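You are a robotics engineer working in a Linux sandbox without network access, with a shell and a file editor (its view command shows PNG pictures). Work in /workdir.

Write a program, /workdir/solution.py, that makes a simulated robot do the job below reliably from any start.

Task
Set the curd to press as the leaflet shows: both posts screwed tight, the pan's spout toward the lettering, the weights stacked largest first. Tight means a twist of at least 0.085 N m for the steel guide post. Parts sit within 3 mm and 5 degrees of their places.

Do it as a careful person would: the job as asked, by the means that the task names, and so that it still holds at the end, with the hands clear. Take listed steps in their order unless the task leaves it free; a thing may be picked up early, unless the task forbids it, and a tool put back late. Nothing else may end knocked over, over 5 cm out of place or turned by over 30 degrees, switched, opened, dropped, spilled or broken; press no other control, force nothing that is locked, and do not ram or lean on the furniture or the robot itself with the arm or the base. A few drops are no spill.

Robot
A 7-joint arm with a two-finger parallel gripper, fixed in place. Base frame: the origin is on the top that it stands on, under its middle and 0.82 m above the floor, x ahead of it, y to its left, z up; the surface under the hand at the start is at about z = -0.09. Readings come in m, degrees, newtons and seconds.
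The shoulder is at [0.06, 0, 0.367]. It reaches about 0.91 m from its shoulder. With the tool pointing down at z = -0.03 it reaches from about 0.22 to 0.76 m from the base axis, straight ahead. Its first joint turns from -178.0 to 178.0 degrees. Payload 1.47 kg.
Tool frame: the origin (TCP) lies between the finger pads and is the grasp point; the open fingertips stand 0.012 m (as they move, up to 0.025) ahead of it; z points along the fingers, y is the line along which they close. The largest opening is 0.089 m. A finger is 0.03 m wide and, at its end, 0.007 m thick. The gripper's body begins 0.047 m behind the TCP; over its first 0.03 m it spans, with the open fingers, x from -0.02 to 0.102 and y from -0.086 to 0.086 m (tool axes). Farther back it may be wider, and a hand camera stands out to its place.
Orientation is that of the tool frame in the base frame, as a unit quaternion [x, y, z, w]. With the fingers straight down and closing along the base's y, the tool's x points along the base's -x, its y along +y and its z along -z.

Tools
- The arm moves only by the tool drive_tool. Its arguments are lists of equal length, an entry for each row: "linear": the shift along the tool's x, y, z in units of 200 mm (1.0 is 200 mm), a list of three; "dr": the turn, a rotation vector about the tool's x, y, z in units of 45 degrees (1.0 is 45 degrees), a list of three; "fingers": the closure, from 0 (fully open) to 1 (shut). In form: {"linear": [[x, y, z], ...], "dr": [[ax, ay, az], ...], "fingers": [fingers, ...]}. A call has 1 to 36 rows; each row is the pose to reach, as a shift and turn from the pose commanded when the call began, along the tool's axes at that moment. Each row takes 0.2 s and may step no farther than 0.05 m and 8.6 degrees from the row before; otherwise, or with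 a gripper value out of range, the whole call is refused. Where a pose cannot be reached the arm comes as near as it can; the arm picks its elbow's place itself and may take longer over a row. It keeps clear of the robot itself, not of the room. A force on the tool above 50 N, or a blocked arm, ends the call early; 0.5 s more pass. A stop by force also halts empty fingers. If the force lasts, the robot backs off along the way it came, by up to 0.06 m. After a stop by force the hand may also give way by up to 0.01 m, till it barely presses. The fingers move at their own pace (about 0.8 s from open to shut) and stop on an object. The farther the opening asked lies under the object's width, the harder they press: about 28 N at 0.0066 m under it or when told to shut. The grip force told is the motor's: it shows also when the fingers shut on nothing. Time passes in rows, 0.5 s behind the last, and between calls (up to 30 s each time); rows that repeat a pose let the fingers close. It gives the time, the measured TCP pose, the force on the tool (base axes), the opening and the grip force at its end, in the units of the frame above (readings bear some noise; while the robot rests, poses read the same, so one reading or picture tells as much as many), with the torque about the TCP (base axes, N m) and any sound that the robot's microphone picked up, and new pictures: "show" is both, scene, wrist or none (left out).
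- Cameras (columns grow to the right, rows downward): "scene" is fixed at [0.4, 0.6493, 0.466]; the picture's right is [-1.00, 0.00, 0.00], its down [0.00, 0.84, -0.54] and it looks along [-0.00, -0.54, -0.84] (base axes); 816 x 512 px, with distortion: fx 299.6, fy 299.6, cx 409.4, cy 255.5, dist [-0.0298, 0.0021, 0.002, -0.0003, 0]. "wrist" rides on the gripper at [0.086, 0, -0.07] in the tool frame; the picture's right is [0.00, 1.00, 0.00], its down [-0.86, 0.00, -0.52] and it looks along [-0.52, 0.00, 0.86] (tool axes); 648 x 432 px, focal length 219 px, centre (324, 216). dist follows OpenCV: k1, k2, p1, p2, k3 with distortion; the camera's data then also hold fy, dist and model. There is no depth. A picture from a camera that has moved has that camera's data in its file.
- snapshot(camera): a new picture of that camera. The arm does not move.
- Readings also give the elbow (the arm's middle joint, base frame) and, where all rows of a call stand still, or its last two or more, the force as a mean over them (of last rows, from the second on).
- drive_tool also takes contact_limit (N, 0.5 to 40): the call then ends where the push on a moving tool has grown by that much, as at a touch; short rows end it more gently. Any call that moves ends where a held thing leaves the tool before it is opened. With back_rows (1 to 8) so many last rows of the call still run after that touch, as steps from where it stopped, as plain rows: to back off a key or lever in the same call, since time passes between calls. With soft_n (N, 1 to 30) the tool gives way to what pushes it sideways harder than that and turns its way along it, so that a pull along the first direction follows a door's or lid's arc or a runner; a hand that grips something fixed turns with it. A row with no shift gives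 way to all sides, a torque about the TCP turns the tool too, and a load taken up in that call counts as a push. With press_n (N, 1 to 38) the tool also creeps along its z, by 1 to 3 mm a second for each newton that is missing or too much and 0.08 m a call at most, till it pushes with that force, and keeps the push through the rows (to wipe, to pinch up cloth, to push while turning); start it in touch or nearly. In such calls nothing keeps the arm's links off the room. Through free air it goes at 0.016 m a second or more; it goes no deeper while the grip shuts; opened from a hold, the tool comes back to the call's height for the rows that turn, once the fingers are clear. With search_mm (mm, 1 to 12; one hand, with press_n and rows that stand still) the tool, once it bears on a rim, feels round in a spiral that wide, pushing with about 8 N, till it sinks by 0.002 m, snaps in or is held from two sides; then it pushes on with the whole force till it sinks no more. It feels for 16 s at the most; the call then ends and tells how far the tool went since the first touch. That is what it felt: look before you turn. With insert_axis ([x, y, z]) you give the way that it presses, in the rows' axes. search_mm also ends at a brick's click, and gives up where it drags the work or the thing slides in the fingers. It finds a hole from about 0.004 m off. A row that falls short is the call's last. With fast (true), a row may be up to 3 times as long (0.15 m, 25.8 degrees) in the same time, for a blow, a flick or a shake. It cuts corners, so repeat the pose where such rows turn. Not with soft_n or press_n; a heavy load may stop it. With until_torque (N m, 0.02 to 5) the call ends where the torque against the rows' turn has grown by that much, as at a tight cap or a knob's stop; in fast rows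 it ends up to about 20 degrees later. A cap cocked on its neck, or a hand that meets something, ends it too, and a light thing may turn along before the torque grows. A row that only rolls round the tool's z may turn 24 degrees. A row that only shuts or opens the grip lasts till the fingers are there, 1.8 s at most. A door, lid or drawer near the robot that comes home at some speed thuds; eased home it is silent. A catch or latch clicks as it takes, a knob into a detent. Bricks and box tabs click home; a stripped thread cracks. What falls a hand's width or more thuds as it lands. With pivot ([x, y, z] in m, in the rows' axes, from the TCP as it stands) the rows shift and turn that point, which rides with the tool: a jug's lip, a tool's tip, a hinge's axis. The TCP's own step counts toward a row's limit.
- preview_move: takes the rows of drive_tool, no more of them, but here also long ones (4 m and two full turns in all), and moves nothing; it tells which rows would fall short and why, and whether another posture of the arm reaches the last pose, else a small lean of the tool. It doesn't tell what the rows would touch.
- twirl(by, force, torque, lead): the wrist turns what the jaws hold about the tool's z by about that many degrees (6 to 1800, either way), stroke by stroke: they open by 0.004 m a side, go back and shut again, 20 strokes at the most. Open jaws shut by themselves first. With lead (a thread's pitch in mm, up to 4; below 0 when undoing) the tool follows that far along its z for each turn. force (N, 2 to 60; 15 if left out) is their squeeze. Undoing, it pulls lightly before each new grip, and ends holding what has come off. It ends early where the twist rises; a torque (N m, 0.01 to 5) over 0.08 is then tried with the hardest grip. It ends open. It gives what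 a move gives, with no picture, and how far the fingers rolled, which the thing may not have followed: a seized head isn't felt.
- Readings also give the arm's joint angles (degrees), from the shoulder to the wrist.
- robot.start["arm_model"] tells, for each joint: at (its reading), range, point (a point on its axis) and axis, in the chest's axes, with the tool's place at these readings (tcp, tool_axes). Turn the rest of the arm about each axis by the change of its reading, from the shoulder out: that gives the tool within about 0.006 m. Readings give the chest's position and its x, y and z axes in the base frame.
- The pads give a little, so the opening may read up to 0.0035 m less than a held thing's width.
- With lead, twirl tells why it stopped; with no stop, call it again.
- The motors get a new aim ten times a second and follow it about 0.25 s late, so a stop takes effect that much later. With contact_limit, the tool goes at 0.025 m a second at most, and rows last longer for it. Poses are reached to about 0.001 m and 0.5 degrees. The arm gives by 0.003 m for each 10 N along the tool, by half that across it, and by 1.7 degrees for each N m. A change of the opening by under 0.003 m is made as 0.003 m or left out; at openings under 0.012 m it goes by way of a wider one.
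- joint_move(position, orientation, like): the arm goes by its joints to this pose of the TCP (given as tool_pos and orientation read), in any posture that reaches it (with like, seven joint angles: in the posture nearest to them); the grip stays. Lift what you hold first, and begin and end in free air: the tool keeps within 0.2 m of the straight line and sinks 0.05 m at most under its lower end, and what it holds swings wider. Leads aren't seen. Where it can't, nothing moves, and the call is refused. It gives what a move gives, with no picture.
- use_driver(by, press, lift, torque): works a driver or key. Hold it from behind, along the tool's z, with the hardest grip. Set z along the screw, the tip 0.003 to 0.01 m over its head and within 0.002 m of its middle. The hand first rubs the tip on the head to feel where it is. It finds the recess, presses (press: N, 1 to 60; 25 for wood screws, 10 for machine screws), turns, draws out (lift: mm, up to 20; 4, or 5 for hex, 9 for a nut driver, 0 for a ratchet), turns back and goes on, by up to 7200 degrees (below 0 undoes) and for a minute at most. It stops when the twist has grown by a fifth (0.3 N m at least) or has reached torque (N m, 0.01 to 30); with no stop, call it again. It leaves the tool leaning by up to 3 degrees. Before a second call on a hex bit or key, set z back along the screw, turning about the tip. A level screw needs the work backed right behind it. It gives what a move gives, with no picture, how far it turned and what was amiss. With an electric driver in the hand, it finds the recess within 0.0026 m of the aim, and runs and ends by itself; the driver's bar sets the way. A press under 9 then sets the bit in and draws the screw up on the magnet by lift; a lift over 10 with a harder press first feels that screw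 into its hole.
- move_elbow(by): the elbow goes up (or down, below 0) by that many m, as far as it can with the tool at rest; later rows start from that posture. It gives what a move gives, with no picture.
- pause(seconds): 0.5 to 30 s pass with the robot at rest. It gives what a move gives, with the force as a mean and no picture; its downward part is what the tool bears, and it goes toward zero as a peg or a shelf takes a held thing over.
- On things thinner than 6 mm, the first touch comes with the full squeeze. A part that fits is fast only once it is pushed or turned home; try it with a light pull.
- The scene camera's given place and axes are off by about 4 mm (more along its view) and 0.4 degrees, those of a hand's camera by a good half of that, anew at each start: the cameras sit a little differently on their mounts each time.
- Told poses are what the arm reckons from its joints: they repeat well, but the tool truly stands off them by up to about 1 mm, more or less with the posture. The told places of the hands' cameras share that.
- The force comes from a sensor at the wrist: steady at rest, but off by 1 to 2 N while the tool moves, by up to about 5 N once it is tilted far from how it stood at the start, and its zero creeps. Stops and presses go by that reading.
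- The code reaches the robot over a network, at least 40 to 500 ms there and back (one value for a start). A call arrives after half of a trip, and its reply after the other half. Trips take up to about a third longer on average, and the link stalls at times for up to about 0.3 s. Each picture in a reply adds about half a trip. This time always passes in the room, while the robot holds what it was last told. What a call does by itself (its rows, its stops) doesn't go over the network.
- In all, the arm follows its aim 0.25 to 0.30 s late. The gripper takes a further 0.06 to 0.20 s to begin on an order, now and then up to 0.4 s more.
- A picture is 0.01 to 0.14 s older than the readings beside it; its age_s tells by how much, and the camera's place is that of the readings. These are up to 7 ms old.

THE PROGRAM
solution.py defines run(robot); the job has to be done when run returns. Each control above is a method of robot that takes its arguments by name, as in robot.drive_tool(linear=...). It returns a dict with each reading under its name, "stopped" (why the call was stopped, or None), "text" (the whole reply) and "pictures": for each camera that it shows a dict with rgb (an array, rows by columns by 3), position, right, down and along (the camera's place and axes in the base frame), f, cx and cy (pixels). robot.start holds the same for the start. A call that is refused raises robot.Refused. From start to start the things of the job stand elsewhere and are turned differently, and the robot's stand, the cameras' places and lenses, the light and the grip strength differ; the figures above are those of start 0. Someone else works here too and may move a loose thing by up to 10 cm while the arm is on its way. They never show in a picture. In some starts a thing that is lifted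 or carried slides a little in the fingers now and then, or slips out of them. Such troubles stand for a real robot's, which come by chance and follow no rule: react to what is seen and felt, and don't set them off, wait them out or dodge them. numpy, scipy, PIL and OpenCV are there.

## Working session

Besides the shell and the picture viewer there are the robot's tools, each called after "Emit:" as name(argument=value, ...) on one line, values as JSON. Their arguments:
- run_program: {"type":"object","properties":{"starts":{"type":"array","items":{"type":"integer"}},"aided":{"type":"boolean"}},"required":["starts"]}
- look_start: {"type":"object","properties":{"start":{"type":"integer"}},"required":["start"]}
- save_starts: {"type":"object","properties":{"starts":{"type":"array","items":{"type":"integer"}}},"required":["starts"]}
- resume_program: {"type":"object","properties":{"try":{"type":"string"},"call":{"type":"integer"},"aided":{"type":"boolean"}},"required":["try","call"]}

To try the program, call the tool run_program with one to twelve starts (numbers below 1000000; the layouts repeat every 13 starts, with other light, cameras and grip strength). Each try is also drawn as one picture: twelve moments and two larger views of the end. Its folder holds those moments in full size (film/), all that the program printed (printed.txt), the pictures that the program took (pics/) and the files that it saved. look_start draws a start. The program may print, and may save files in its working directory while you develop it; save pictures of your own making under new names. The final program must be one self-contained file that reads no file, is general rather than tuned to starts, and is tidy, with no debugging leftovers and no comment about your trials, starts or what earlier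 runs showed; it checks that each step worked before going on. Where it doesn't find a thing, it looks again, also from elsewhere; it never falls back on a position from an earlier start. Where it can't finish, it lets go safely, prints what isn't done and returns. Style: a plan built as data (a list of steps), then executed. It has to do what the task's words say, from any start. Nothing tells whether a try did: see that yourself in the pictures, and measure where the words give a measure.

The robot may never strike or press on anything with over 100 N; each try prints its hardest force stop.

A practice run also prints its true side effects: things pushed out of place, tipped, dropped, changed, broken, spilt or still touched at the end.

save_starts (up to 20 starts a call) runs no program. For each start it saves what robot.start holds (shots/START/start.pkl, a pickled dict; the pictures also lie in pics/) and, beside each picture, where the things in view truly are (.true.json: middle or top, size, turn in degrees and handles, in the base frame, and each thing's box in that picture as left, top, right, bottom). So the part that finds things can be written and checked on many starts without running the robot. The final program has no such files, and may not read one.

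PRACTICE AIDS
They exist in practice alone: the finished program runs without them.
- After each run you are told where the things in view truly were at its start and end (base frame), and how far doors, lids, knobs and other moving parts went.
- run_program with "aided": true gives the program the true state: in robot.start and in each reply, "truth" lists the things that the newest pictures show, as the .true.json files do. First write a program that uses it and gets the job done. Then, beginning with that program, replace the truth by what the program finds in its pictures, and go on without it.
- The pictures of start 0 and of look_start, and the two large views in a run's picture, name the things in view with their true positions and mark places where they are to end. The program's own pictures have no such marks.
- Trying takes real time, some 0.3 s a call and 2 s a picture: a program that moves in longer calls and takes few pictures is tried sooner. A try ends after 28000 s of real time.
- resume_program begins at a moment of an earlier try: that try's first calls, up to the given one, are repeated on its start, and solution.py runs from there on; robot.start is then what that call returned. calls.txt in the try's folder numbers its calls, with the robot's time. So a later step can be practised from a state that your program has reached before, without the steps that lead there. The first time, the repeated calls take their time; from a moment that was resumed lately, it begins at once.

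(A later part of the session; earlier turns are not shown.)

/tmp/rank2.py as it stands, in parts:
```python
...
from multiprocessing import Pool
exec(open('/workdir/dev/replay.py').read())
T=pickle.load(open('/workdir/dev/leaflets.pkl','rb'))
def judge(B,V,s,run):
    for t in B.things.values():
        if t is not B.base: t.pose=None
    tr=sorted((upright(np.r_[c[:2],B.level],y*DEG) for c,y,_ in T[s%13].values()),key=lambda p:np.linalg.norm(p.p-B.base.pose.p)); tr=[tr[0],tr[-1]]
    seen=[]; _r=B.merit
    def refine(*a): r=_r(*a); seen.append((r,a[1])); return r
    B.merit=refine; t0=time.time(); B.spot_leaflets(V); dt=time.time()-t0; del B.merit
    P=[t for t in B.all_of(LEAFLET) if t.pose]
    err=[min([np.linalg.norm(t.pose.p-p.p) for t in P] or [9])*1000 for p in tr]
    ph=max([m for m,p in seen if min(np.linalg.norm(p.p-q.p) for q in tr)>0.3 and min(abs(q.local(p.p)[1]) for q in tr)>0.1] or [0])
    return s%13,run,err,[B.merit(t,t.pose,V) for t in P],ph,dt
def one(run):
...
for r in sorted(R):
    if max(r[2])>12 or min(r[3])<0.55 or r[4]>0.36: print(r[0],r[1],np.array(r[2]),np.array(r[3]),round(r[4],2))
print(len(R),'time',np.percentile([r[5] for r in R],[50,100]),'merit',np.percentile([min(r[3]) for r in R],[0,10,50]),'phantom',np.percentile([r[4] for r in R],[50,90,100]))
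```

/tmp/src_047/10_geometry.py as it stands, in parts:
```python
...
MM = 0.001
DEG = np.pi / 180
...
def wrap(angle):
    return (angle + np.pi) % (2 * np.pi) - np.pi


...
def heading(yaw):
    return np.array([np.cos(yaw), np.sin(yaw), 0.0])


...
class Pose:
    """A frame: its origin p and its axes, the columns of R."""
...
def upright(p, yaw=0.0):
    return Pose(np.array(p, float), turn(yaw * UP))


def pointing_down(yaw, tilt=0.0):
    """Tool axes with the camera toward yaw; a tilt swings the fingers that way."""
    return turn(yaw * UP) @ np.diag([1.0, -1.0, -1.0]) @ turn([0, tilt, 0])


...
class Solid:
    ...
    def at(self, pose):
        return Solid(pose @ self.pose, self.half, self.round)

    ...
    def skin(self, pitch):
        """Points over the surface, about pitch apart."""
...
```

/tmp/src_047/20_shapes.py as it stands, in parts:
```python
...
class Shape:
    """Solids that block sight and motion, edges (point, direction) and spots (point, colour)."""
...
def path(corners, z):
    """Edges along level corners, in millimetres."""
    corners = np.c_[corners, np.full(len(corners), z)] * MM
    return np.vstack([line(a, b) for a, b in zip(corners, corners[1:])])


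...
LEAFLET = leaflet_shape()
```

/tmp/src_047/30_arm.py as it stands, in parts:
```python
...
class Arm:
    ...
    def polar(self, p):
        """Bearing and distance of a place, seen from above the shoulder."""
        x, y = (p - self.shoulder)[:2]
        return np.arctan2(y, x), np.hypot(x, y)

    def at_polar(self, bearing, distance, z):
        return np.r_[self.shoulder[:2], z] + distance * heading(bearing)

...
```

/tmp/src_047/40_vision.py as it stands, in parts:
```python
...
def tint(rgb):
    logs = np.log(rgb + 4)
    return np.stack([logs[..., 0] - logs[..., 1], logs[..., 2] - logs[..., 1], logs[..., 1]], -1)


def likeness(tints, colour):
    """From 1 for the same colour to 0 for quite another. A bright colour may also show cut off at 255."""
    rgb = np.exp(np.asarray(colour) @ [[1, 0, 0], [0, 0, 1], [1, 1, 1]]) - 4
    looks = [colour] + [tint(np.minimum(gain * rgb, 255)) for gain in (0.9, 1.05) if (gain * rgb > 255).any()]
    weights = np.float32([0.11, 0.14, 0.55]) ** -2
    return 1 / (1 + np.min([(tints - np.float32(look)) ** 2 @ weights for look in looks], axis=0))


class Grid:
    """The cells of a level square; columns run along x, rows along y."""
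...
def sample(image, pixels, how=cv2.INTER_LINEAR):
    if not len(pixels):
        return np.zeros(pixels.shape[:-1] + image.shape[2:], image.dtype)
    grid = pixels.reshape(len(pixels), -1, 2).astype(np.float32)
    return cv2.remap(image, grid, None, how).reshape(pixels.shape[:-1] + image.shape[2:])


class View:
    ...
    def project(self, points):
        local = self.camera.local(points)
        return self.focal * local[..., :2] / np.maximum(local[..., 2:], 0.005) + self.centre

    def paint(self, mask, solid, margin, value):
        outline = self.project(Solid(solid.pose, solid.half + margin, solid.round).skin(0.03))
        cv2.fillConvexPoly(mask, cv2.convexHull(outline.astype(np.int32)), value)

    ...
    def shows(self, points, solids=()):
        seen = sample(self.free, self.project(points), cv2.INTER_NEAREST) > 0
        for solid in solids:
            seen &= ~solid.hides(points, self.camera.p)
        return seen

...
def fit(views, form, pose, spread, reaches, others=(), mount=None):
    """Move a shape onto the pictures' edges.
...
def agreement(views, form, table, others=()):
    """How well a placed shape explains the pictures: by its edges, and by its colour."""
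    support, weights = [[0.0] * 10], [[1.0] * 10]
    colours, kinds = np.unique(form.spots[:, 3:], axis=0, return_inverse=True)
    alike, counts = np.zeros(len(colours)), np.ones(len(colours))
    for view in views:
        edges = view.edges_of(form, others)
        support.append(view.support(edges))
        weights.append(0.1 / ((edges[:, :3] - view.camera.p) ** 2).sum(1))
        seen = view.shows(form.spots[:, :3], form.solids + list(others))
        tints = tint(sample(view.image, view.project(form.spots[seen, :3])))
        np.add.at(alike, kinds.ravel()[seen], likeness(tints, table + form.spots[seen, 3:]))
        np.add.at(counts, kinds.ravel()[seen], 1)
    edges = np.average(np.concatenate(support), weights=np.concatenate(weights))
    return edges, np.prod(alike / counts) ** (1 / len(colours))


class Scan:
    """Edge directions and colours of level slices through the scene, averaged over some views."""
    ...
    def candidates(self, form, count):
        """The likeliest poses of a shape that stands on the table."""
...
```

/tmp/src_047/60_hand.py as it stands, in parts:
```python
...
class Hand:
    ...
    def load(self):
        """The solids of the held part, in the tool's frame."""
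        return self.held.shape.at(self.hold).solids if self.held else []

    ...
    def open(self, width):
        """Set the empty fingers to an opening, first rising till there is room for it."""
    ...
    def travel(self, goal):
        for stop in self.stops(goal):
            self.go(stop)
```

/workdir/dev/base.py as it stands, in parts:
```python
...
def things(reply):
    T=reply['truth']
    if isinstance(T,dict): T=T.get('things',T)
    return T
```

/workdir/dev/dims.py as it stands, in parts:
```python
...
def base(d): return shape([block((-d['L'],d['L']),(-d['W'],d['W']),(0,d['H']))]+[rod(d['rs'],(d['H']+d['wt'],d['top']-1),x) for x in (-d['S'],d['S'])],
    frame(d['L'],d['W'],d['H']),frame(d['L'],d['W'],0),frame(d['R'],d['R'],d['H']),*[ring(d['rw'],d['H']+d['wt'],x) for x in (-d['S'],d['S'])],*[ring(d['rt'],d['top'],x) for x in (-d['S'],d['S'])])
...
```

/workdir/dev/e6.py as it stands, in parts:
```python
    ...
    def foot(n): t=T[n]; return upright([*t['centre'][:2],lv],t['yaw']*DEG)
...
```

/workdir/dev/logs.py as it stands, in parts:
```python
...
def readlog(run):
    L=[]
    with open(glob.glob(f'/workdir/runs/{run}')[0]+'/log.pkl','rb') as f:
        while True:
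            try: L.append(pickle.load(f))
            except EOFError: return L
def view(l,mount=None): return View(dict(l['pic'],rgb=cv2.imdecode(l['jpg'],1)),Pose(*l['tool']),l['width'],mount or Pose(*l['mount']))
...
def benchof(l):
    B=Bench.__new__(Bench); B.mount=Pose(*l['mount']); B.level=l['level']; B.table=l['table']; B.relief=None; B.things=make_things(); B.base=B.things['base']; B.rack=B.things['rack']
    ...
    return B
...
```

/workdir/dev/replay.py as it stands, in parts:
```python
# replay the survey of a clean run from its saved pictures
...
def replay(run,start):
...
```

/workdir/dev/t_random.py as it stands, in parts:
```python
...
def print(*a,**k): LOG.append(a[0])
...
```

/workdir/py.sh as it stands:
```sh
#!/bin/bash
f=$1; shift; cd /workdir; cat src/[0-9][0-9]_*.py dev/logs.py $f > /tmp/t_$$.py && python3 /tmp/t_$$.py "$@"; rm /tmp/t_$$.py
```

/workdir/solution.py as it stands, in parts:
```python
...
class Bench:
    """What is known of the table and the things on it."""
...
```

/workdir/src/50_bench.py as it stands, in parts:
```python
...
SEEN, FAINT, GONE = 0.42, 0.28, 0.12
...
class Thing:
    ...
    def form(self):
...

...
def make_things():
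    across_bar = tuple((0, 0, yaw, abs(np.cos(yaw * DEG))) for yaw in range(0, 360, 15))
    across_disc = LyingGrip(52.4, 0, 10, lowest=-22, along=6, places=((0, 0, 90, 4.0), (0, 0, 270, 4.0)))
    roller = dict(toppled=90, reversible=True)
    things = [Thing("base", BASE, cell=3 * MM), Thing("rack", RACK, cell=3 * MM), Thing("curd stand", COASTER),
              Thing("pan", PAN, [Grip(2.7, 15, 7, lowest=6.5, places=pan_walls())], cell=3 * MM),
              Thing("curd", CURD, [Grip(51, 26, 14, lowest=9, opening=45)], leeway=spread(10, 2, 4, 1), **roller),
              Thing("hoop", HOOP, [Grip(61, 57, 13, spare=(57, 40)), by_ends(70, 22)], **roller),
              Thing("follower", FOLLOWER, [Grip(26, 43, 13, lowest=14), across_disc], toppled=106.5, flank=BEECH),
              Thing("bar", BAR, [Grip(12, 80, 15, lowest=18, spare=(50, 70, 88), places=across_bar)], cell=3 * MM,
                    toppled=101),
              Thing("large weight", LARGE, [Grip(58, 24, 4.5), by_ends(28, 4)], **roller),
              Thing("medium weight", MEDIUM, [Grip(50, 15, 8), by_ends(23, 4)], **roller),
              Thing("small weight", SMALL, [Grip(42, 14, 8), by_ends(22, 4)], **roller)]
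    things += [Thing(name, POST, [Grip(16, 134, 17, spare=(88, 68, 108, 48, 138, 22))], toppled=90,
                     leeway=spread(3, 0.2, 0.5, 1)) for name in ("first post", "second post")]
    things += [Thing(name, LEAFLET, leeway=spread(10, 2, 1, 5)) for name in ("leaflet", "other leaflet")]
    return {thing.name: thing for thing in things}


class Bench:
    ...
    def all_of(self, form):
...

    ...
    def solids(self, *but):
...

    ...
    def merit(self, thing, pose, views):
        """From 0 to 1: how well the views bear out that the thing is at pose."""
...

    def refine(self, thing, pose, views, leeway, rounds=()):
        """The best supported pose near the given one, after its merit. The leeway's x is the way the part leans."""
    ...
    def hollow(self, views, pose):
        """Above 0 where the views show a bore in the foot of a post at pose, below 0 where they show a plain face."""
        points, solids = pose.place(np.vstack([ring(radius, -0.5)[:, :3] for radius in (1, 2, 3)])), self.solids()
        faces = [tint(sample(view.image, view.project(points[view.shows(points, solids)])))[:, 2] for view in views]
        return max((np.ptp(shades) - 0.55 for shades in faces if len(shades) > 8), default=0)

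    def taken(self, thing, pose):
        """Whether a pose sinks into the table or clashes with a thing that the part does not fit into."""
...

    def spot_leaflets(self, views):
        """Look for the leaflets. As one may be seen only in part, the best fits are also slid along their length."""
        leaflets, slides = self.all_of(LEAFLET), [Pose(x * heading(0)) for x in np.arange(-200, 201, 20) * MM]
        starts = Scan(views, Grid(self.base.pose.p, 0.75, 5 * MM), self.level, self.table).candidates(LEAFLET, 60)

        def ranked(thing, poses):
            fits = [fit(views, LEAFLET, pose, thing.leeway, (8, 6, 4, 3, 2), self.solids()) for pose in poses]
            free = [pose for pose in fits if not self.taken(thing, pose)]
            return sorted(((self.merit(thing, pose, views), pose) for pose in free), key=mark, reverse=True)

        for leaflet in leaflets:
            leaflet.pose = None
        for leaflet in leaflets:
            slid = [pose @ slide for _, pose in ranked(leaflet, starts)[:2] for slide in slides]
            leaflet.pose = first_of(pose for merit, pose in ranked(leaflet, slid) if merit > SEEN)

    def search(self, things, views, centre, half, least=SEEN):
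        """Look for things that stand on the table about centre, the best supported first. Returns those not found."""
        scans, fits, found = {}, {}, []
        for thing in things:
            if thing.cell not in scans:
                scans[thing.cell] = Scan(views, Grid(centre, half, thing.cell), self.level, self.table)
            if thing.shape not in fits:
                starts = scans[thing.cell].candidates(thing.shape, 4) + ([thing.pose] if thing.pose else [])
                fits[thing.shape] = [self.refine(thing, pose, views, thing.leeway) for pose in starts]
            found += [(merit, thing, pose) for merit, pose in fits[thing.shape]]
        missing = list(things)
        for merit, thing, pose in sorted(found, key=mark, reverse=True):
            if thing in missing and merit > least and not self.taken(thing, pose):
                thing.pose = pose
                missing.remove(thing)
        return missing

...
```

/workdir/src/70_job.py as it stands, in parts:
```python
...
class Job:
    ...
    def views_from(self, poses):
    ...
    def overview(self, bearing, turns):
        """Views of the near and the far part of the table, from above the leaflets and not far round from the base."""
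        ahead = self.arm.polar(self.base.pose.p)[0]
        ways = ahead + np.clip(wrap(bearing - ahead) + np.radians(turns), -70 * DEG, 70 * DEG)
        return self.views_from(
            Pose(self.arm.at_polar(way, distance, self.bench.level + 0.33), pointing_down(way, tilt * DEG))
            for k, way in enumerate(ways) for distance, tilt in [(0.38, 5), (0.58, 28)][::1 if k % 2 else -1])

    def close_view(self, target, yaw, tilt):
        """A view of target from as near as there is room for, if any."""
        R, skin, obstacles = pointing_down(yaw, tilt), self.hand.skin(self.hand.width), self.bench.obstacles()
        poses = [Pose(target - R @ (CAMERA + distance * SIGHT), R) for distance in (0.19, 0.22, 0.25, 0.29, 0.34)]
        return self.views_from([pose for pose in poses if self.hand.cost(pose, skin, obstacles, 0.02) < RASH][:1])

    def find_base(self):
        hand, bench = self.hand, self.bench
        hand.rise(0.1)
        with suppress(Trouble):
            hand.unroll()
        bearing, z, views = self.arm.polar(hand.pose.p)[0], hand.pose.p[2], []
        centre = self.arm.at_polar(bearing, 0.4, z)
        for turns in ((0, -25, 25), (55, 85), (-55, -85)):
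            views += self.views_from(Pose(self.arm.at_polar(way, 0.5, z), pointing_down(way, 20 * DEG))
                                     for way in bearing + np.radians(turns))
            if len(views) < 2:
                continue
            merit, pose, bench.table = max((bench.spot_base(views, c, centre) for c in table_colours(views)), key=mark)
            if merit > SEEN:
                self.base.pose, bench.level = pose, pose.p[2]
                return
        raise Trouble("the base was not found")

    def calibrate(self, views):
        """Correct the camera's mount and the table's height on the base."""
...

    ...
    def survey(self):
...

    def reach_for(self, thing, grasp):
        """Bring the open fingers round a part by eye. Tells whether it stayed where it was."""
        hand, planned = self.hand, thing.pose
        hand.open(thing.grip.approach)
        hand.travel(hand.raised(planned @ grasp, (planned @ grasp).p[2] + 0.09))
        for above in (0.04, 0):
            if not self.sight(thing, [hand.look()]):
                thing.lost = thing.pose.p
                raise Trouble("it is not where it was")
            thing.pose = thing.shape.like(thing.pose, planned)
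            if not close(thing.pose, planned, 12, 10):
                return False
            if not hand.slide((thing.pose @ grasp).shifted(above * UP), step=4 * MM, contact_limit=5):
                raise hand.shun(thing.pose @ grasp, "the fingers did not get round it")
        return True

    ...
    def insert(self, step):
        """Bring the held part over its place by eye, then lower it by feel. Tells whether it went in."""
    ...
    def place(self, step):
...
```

View /tmp/a.png

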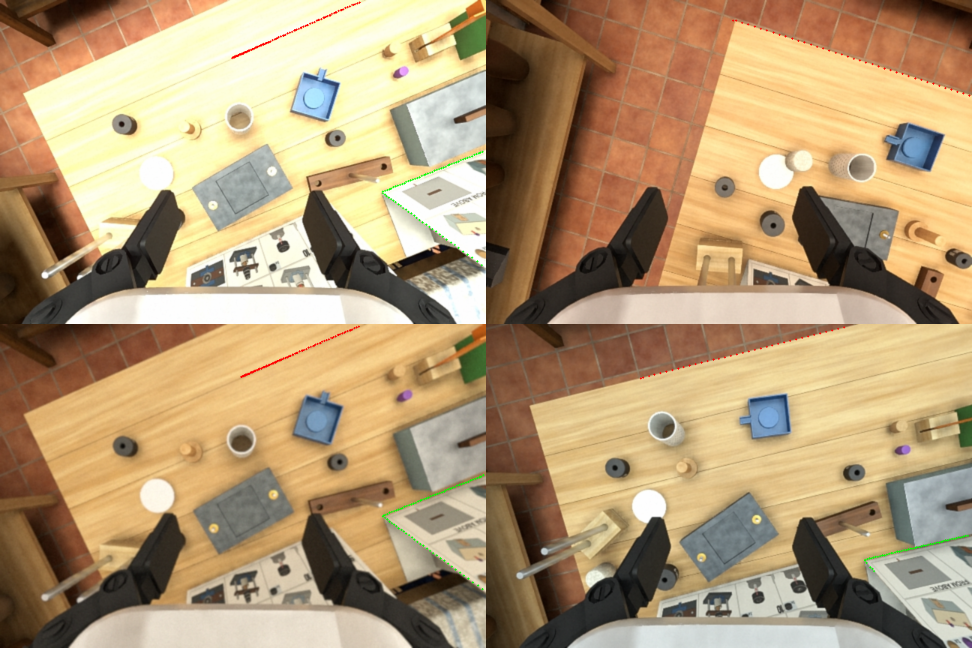

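```bash
cd /workdir; sed -n '/^class Shape/,/^def weight_shape/p' src/20_shapes.py | head -90; sed -n 45,48p src/10_geometry.py
```

```text
class Shape:
    """Solids that block sight and motion, edges (point, direction) and spots (point, colour)."""
    solids: list
    edges: np.ndarray
    spots: np.ndarray
    symmetry: float = 0.0

    def at(self, pose):
        return Shape([s.at(pose) for s in self.solids],
                     np.c_[pose.place(self.edges[:, :3]), self.edges[:, 3:] @ pose.R.T],
                     np.c_[pose.place(self.spots[:, :3]), self.spots[:, 3:]], self.symmetry)

    def __add__(self, other):
        return Shape(self.solids + other.solids, np.vstack([self.edges, other.edges]),
                     np.vstack([self.spots, other.spots]), self.symmetry)

    def squeezed(self, share):
        """Narrowed along y, as a soft thing is by the fingers."""
        edges = self.edges * (1, share, 1, 1, share, 1)
        return Shape(self.solids, np.c_[edges[:, :3], unit(edges[:, 3:])], self.spots, self.symmetry)

    def from_above(self):
        """What shows of it from high above."""
        eye = self.middle + UP
        edges = self.contour(eye)
        hidden = np.any([s.hides(edges[:, :3], eye) for s in self.solids], axis=0)
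        return Shape(self.solids, edges[~hidden], self.spots, 2 * np.pi)

    @property
    def radius(self):
        return np.hypot(*self.edges[:, :2].T).max()

    @property
    def middle(self):
        return (self.edges[:, :3].min(0) + self.edges[:, :3].max(0)) / 2

    def ends(self, pose):
        """A pose, and the same turned end for end."""
        return [pose, pose @ Pose(2 * self.middle, turn([np.pi, 0, 0]))]

    def turns(self, pose):
        """The poses in which it looks as at pose; for a round thing, some of them."""
        return [pose @ upright(np.zeros(3), yaw) for yaw in np.arange(0, 2 * np.pi - DEG, self.symmetry or 15 * DEG)]

    def like(self, pose, other):
        """Of the poses in which it looks as at pose, the one nearest to other."""
        yaw = (pose.inverse() @ other).yaw
        return pose @ upright(np.zeros(3), round(yaw / self.symmetry) * self.symmetry if self.symmetry else yaw)

    def contour(self, eye):
        """The edges, and the outlines of the round solids as seen from eye."""
        rows = [self.edges]
        for s in self.solids:
            x, y, _ = s.pose.local(eye)
            if s.round and s.half[2] > 2 * MM and np.hypot(x, y) > 1.3 * s.half[0]:
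                for side in (-1, 1):
                    rim = s.half[0] * heading(np.arctan2(y, x) + side * np.arccos(s.half[0] / np.hypot(x, y)))
                    rows.append(line(*s.pose.place([rim - s.half[2] * UP, rim + s.half[2] * UP])))
        return np.vstack(rows)


def line(a, b, pitch=3 * MM):
    count = max(1, round(np.linalg.norm(b - a) / pitch))
    share = (np.arange(count)[:, None] + 0.5) / count
    return np.c_[a + share * (b - a), np.tile(unit(b - a), (count, 1))]


def path(corners, z):
    """Edges along level corners, in millimetres."""
    corners = np.c_[corners, np.full(len(corners), z)] * MM
    return np.vstack([line(a, b) for a, b in zip(corners, corners[1:])])


def frame(x, y, z):
    return path([(x, y), (-x, y), (-x, -y), (x, -y), (x, y)], z)


def ring(radius, z, x=0, y=0):
    angles = np.linspace(0, 2 * np.pi, max(16, round(2 * radius)), endpoint=False)
    return np.array([np.r_[(radius * heading(a) + (x, y, z)) * MM, heading(a + np.pi / 2)] for a in angles])


def patch(colour, xs, ys, z):
    return np.array([(x * MM, y * MM, z * MM, *colour) for x in xs for y in ys])


def band(colour, radius, z):
    return np.array([(*(radius * heading(a) + z * UP) * MM, *colour) for a in np.arange(0, 360, 30) * DEG])


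def first_of(attempts):
    """The first of some attempts that gave a result, or None; the later ones are not made."""
    return next(filter(None, attempts), None)
```

```bash
cd /workdir; python3 - <<'E'
import sys,re; sys.path.insert(0,'/workdir/dev'); from ed import sub
s=open('src/50_bench.py').read()
a=s.index('    def spot_leaflets'); b=s.index('    def search(')
s=s[:a]+'''    def spot_leaflets(self, views):
        """Look for the leaflets. As one may be seen only in part, the best fits are also slid along their length.

        The sides weigh heavily, for any seam in the table would pass for the top or the foot.
        """
        leaflets, slides = self.all_of(LEAFLET), [Pose(x * heading(0)) for x in np.arange(-200, 201, 20) * MM]
        sides = Shape(LEAFLET.solids, LEAFLET.edges[np.abs(LEAFLET.edges[:, 5]) > 0.5], LEAFLET.spots)
        starts = Scan(views, Grid(self.base.pose.p, 0.75, 5 * MM), self.level, self.table).candidates(LEAFLET, 60)

        def tried(thing, start):
            pose = fit(views, LEAFLET, start, thing.leeway, (8, 6, 4, 3, 2), self.solids())
            flanks = agreement(views, sides.at(pose), self.table, self.solids())[0]
            return 0 if self.taken(thing, pose) else (self.merit(thing, pose, views) + flanks) / 2, pose

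        for leaflet in leaflets:
            leaflet.pose = None
        for leaflet in leaflets:
            found = sorted((tried(leaflet, start) for start in starts), key=mark, reverse=True)
            found += [tried(leaflet, pose @ slide) for _, pose in found[:3] for slide in slides]
            leaflet.pose = max([(SEEN, None)] + found, key=mark)[1]

'''+s[b:]
open('src/50_bench.py','w').write(s)
s=open('/tmp/rank2.py').read()
s=s.replace("def refine(*a): r=_r(*a); seen.append((r,a[1])); return r","sides=Shape(LEAFLET.solids, LEAFLET.edges[np.abs(LEAFLET.edges[:, 5]) > 0.5], LEAFLET.spots)\n    def refine(*a): r=_r(*a); seen.append(((r+agreement(V,sides.at(a[1]),B.table,B.solids())[0])/2 if r>0.25 else 0,a[1])); return r")
s=s.replace("[B.merit(t,t.pose,V) for t in P]","[max(m for m,p in seen if p is t.pose) for t in P]+[0]*(2-len(P))")
s=s.replace("min(r[3])<0.55 or r[4]>0.36","min(r[3])<0.5 or r[4]>0.36")
open('/tmp/rank2.py','w').write(s)
E
export OMP_NUM_THREADS=1 OPENBLAS_NUM_THREADS=1; time timeout 575 ./py.sh /tmp/rank2.py
```

```text
(1, '209', [np.float64(0.7142076102756654), np.float64(8.631389811980808)], [np.float64(0.7913944996624103), np.float64(0.607550265696744)], np.float64(0.3012960761310234), 7.8490824699401855)
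(1, '209', [np.float64(2.007323900001261), np.float64(2.708574831736379)], [np.float64(0.7976912662659598), np.float64(0.7021578632759379)], np.float64(0.21552626803355585), 15.53236722946167)
0 032_start156 [  1.57 528.3 ] [0.7 0. ] 0.23
1 027_start131 [  3.71 162.61] [0.85 0.48] 0
1 045_start183 [2.34 5.28] [0.84 0.66] 0.41
2 032_start158 [  2.34 550.93] [0.84 0.  ] 0.28
3 043_start1043 [2.67 3.42] [0.84 0.73] 0.6
3 044_start1004 [3.42 2.52] [0.62 0.57] 0.4
3 046_start185 [1.7  3.05] [0.78 0.66] 0.6
4 027_start134 [2.63 1.35] [0.72 0.77] 0.43
5 032_start161 [1.72 2.66] [0.78 0.72] 0.4
9 032_start165 [7.46 2.86] [0.76 0.47] 0.15
10 032_start166 [3.03 7.62] [0.65 0.66] 0.43
10 044_start140 [2.19 6.65] [0.7  0.53] 0.4
11 027_start141 [2.14 3.17] [0.8  0.79] 0.38
11 045_start180 [1.64 2.13] [0.77 0.68] 0.39
11 046_start193 [2.52 2.88] [0.8  0.74] 0.39
12 032_start168 [106.21   2.39] [0.77 0.51] 0.31
75 time [7.97 8.73] merit [0.   0.53 0.73] phantom [0.17 0.39 0.6 ]
real	5m37.586s
user	10m22.204s
sys	0m3.154s
```

```bash
cd /workdir; cat > /tmp/rank3.py <<'E'
import re as _re
from multiprocessing import Pool
exec(open('/workdir/dev/replay.py').read())
T=pickle.load(open('/workdir/dev/leaflets.pkl','rb'))
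sides=Shape(LEAFLET.solids, LEAFLET.edges[np.abs(LEAFLET.edges[:, 5]) > 0.5], LEAFLET.spots)
def judge(B,V,s,run):
    for t in B.things.values():
        if t is not B.base: t.pose=None
    tr=sorted((upright(np.r_[c[:2],B.level],y*DEG) for c,y,_ in T[s%13].values()),key=lambda p:np.linalg.norm(p.p-B.base.pose.p)); tr=[tr[0],tr[-1]]
    starts=Scan(V,Grid(B.base.pose.p,0.75,5*MM),B.level,B.table).candidates(LEAFLET,60); o=B.things['other leaflet']
    B.things['leaflet'].pose=B.refine(o,tr[0],V,o.leeway)[1]
    def tried(start,src):
        p=fit(V,LEAFLET,start,o.leeway,(8,6,4,3,2),B.solids())
        if B.taken(o,p): return (0,0,1,9,src,p)
        pts=LEAFLET.solids[0].at(p).skin(0.03)
        l=np.concatenate([likeness(tint(sample(v.image,v.project(pts[v.shows(pts,B.solids())]))),B.table) for v in V]+[[0.5]])
        return (B.merit(o,p,V),agreement(V,sides.at(p),B.table,B.solids())[0],np.mean(l>0.45),np.linalg.norm(p.p-tr[1].p),src,p)
    F=sorted((tried(c,-1) for c in starts),key=mark,reverse=True)
    F+=[tried(f[-1]@Pose(x*heading(0)),i) for i,f in enumerate(F[:5]) for x in np.arange(-200,201,20)*MM]
    return run,s%13,np.array([f[:5] for f in F])
def one(run):
    s=int(_re.search(r'start(\d+)',run)[1]); L=readlog(run); ks=[j for j,m in enumerate(L) if 'reach_for' in m['where']]
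    if not ks: return None
    k=ks[0]; B=benchof(L[k]); V=[view(m,B.mount) for m in L[:k] if 'study' not in m['where'] and 'close' not in m['where'] and 'find_base' not in m['where']][:6]
    return judge(B,V,s,run) if len(V)==6 else None
J,Q=replay('048_start209',209); B=J.bench; J.find_base(); b=J.arm.polar(B.base.pose.p)[0]
V=J.overview(b,(-35,0,35)); J.calibrate(V); V+=J.overview(b,(70,18,-18,-70))
R=[judge(B,W,209,'209') for W in (V[:6],V)]
runs=[f.split('/')[-2] for f in sorted(glob.glob('/workdir/runs/0[234]*/log.pkl')) if int(f.split('/')[-2][:3]) in (23,27,32,43,44,45,46)]
with Pool(2) as p: R+=[r for r in p.map(one,runs) if r]
pickle.dump(R,open('/tmp/rank3.pkl','wb'))
E
export OMP_NUM_THREADS=1 OPENBLAS_NUM_THREADS=1; time timeout 575 ./py.sh /tmp/rank3.py
cat > /tmp/rule.py <<'E'
import pickle,numpy as np
R=pickle.load(open('/tmp/rank3.pkl','rb'))
rules={'merit':lambda F:F[:,0],'mean':lambda F:(F[:,0]+F[:,1])/2,'bare':lambda F:F[:,0]*(1-F[:,2]),'bare-':lambda F:F[:,0]-F[:,2],'bare<.3':lambda F:F[:,0]*(F[:,2]<0.3)}
for n,r in rules.items():
  for top in (2,3,5):
    good=[];far=[];bad=[]
    for run,lay,F in R:
        F=F[F[:,4]<top]; m=r(F); g=m[F[:,3]<0.03].max(initial=0); good.append(g); far.append(m[F[:,3]>0.3].max(initial=0))
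        if F[m.argmax(),3]>0.03: bad.append((run[-8:],int(F[m.argmax(),3]*100)))
    print(n,top,'true',np.percentile(good,[0,5,50]).round(2),'phantom',np.percentile(far,[50,95,100]).round(2),bad)
print(np.percentile([F[F[:,3]<0.03][:,2].min(initial=1) for *_,F in R],[0,50,95,100]))
E
python3 /tmp/rule.py
```

```text
merit 2 true [0.53 0.57 0.73] phantom [0.25 0.47 0.63] [('tart1004', 52)]
merit 3 true [0.53 0.57 0.73] phantom [0.29 0.47 0.63] [('tart1004', 52)]
merit 5 true [0.53 0.57 0.73] phantom [0.3  0.47 0.63] [('tart1004', 52)]
mean 2 true [0.53 0.57 0.78] phantom [0.24 0.41 0.66] [('tart1004', 52)]
mean 3 true [0.53 0.57 0.78] phantom [0.28 0.42 0.66] [('tart1004', 52)]
mean 5 true [0.53 0.57 0.78] phantom [0.3  0.43 0.66] [('tart1004', 52)]
bare 2 true [0.45 0.54 0.7 ] phantom [0.06 0.17 0.27] []
bare 3 true [0.45 0.54 0.7 ] phantom [0.07 0.17 0.27] []
bare 5 true [0.45 0.54 0.7 ] phantom [0.08 0.17 0.33] []
bare- 2 true [0.37 0.53 0.69] phantom [0.   0.12 0.25] []
bare- 3 true [0.37 0.53 0.69] phantom [0.   0.12 0.25] []
bare- 5 true [0.37 0.53 0.69] phantom [0.   0.15 0.33] []
bare<.3 2 true [0.53 0.57 0.73] phantom [0.   0.12 0.28] []
bare<.3 3 true [0.53 0.57 0.73] phantom [0.   0.12 0.28] []
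bare<.3 5 true [0.53 0.57 0.73] phantom [0.   0.16 0.33] []
[0.00244499 0.02941176 0.06246702 0.18292683]
real	5m7.442s
user	9m32.301s
sys	0m3.070s
```

```bash
cd /workdir; python3 - <<'E'
import sys,re; sys.path.insert(0,'/workdir/dev'); from ed import sub
s=open('src/50_bench.py').read()
a=s.index('    def spot_leaflets'); b=s.index('    def search(')
s=s[:a]+'''    def spot_leaflets(self, views):
        """Look for the leaflets. As one may be seen only in part, the best fits are also slid along their length.

        A fit counts for less where the table shows through it.
        """
        leaflets, slides = self.all_of(LEAFLET), [Pose(x * heading(0)) for x in np.arange(-200, 201, 20) * MM]
        starts = Scan(views, Grid(self.base.pose.p, 0.75, 5 * MM), self.level, self.table).candidates(LEAFLET, 60)

        def tried(thing, start, others):
            pose = fit(views, LEAFLET, start, thing.leeway, (8, 6, 4, 3, 2), others)
            face = pose.place(LEAFLET.solids[0].skin(0.03))
            tints = np.vstack([view.tints(face[view.shows(face, others)]) for view in views] + [self.table])
            covered = np.mean(likeness(tints, self.table) < 0.45)
            return 0 if self.taken(thing, pose) else covered * self.merit(thing, pose, views), pose

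        for leaflet in leaflets:
            leaflet.pose = None
        for leaflet in leaflets:
            found = sorted((tried(leaflet, start, self.solids()) for start in starts), key=mark, reverse=True)
            found += [tried(leaflet, pose @ slide, self.solids()) for _, pose in found[:2] for slide in slides]
            leaflet.pose = max([(0.36, None)] + found, key=mark)[1]

'''+s[b:]
open('src/50_bench.py','w').write(s)
sub('40_vision.py','''    def paint(self, mask''','''    def tints(self, points):
        return tint(sample(self.image, self.project(points)))

    def paint(self, mask''')
sub('40_vision.py','''        tints = tint(sample(view.image, view.project(form.spots[seen, :3])))
        np.add.at(alike, kinds.ravel()[seen], likeness(tints, table + form.spots[seen, 3:]))''','''        np.add.at(alike, kinds.ravel()[seen], likeness(view.tints(form.spots[seen, :3]), table + form.spots[seen, 3:]))''')
sub('50_bench.py','''faces = [tint(sample(view.image, view.project(points[view.shows(points, solids)])))[:, 2] for view in views]''','''faces = [view.tints(points[view.shows(points, solids)])[:, 2] for view in views]''')
sub('70_job.py','''        """Views of the near and the far part of the table, from above the leaflets and not far round from the base."""
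        ahead = self.arm.polar(self.base.pose.p)[0]
        ways = ahead + np.clip(wrap(bearing - ahead) + np.radians(turns), -70 * DEG, 70 * DEG)
        return self.views_from(
            Pose(self.arm.at_polar(way, distance, self.bench.level + 0.33), pointing_down(way, tilt * DEG))
            for k, way in enumerate(ways) for distance, tilt in [(0.38, 5), (0.58, 28)][::1 if k % 2 else -1])
''','''        """Views of the near and the far part of the table, from above the leaflets and not far round from the base.

        The hand gains and leaves that height over the base, for little is known of what stands farther off.
        """
        ahead, height = self.arm.polar(self.base.pose.p)[0], self.bench.level + 0.33
        ways = ahead + np.clip(wrap(bearing - ahead) + np.radians(turns), -70 * DEG, 70 * DEG)
        over_base = Pose(self.arm.at_polar(ahead, 0.48, height), pointing_down(ahead, 15 * DEG))
        with suppress(Trouble):
            self.hand.travel(over_base)
        views = self.views_from(
            Pose(self.arm.at_polar(way, distance, height), pointing_down(way, tilt * DEG))
            for k, way in enumerate(ways) for distance, tilt in [(0.38, 5), (0.58, 28)][::1 if k % 2 else -1])
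        with suppress(Trouble):
            self.hand.travel(over_base)
        return views
''')
s=open('/tmp/rank2.py').read()
a=s.index('    seen=[]'); b=s.index('    P=[t for')
s=s[:a]+'    t0=time.time(); B.spot_leaflets(V); dt=time.time()-t0\n'+s[b:]
s=re.sub(r'    ph=max.*\n','    ph=0\n',s).replace("[max(m for m,p in seen if p is t.pose) for t in P]","[B.merit(t,t.pose,V) for t in P]")
open('/tmp/rank2.py','w').write(s)
E
awk 'length>120' src/*.py; grep -n "tint(sample" src/*.py; sed -n '/^def lettering/,$p' src/40_vision.py
export OMP_NUM_THREADS=1 OPENBLAS_NUM_THREADS=1; time timeout 575 ./py.sh /tmp/rank2.py
```

```text
src/40_vision.py:65:        return tint(sample(self.image, self.project(points)))
src/40_vision.py:327:            shade = tint(sample(view.image, view.project(points)))[..., 2].mean(0)
def lettering(views, base, side):
    """How much the middle of a long side of the base is marked, compared with its ends.

    A side that is not in view counts as between blank and lettered.
    """
    x, z = np.meshgrid(np.arange(-90, 90.0), np.arange(6, 14.0))
    points, marks = base.place(np.stack([x, np.full_like(x, 65 * side), z], -1) * MM), []
    for view in views:
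        seen = view.shows(points.reshape(-1, 3), BASE.at(base).solids).reshape(x.shape).all(0)
        middle, ends = seen & (np.abs(x[0]) < 36), seen & (np.abs(x[0]) > 46)
        if middle.sum() >= 50 and ends.sum() >= 40:
            shade = tint(sample(view.image, view.project(points)))[..., 2].mean(0)
            ripple = np.abs(shade - ndimage.gaussian_filter1d(shade, 4))
            lighter = shade[middle].mean() - np.median(shade[ends])
            marks.append(lighter + 4 * (np.median(ripple[middle]) - np.median(ripple[ends])))
    return np.mean(marks) if marks else 0.22
(1, '209', [np.float64(0.7142076102756654), np.float64(8.631389811980808)], [np.float64(0.7374664810776305), np.float64(0.5790847578916754)], 0, 6.901800155639648)
(1, '209', [np.float64(2.007323900001261), np.float64(2.708574831736379)], [np.float64(0.736263091945037), np.float64(0.6236453596620839)], 0, 14.185479640960693)
75 time [7.06 7.96] merit [0.5  0.57 0.7 ] phantom [0. 0. 0.]
real	4m56.031s
user	9m10.327s
sys	0m3.582s
```

```bash
cd /workdir; sed -i 's/shade = tint(sample(view.image, view.project(points)))\[..., 2\].mean(0)/shade = view.tints(points)[..., 2].mean(0)/' src/40_vision.py; ./build.sh; rm -rf /tmp/src_049; cp -r src /tmp/src_049; cp solution.py dev/solution_049.py; sed -n '/def find_things/,/return views/p' src/70_job.py
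```

```text
    def find_things(self):
        bench, views = self.bench, []
        bearing, centre = self.arm.polar(self.base.pose.p)[0], self.base.pose.p
        posts, leaflets = bench.all_of(POST), bench.all_of(LEAFLET)
        missing = [t for t in self.things.values() if t not in posts + leaflets + [self.base]]
        for turns, least in (((-35, 0, 35), SEEN), ((70, 18, -18, -70), SEEN), ((-50, -9, 9, 50), FAINT)):
            views += self.overview(bearing, turns)
            self.calibrate(views)
            bench.spot_leaflets(views)
            missing = bench.search(missing, views, centre, 0.6, least)
            if all(thing.shape is COASTER for thing in missing) and leaflets[0].pose:
                break
        if any(thing.shape is not COASTER for thing in missing):
            raise Trouble("not found: " + ", ".join(thing.name for thing in missing))
        for post, hole in zip(posts, bench.rack_holes()):
            post.pose = hole
        known = bench.solids(*leaflets)
        bench.relief = Relief(views, Grid(centre, 0.7, 6 * MM), bench.level, bench.table, known)
        return views
```

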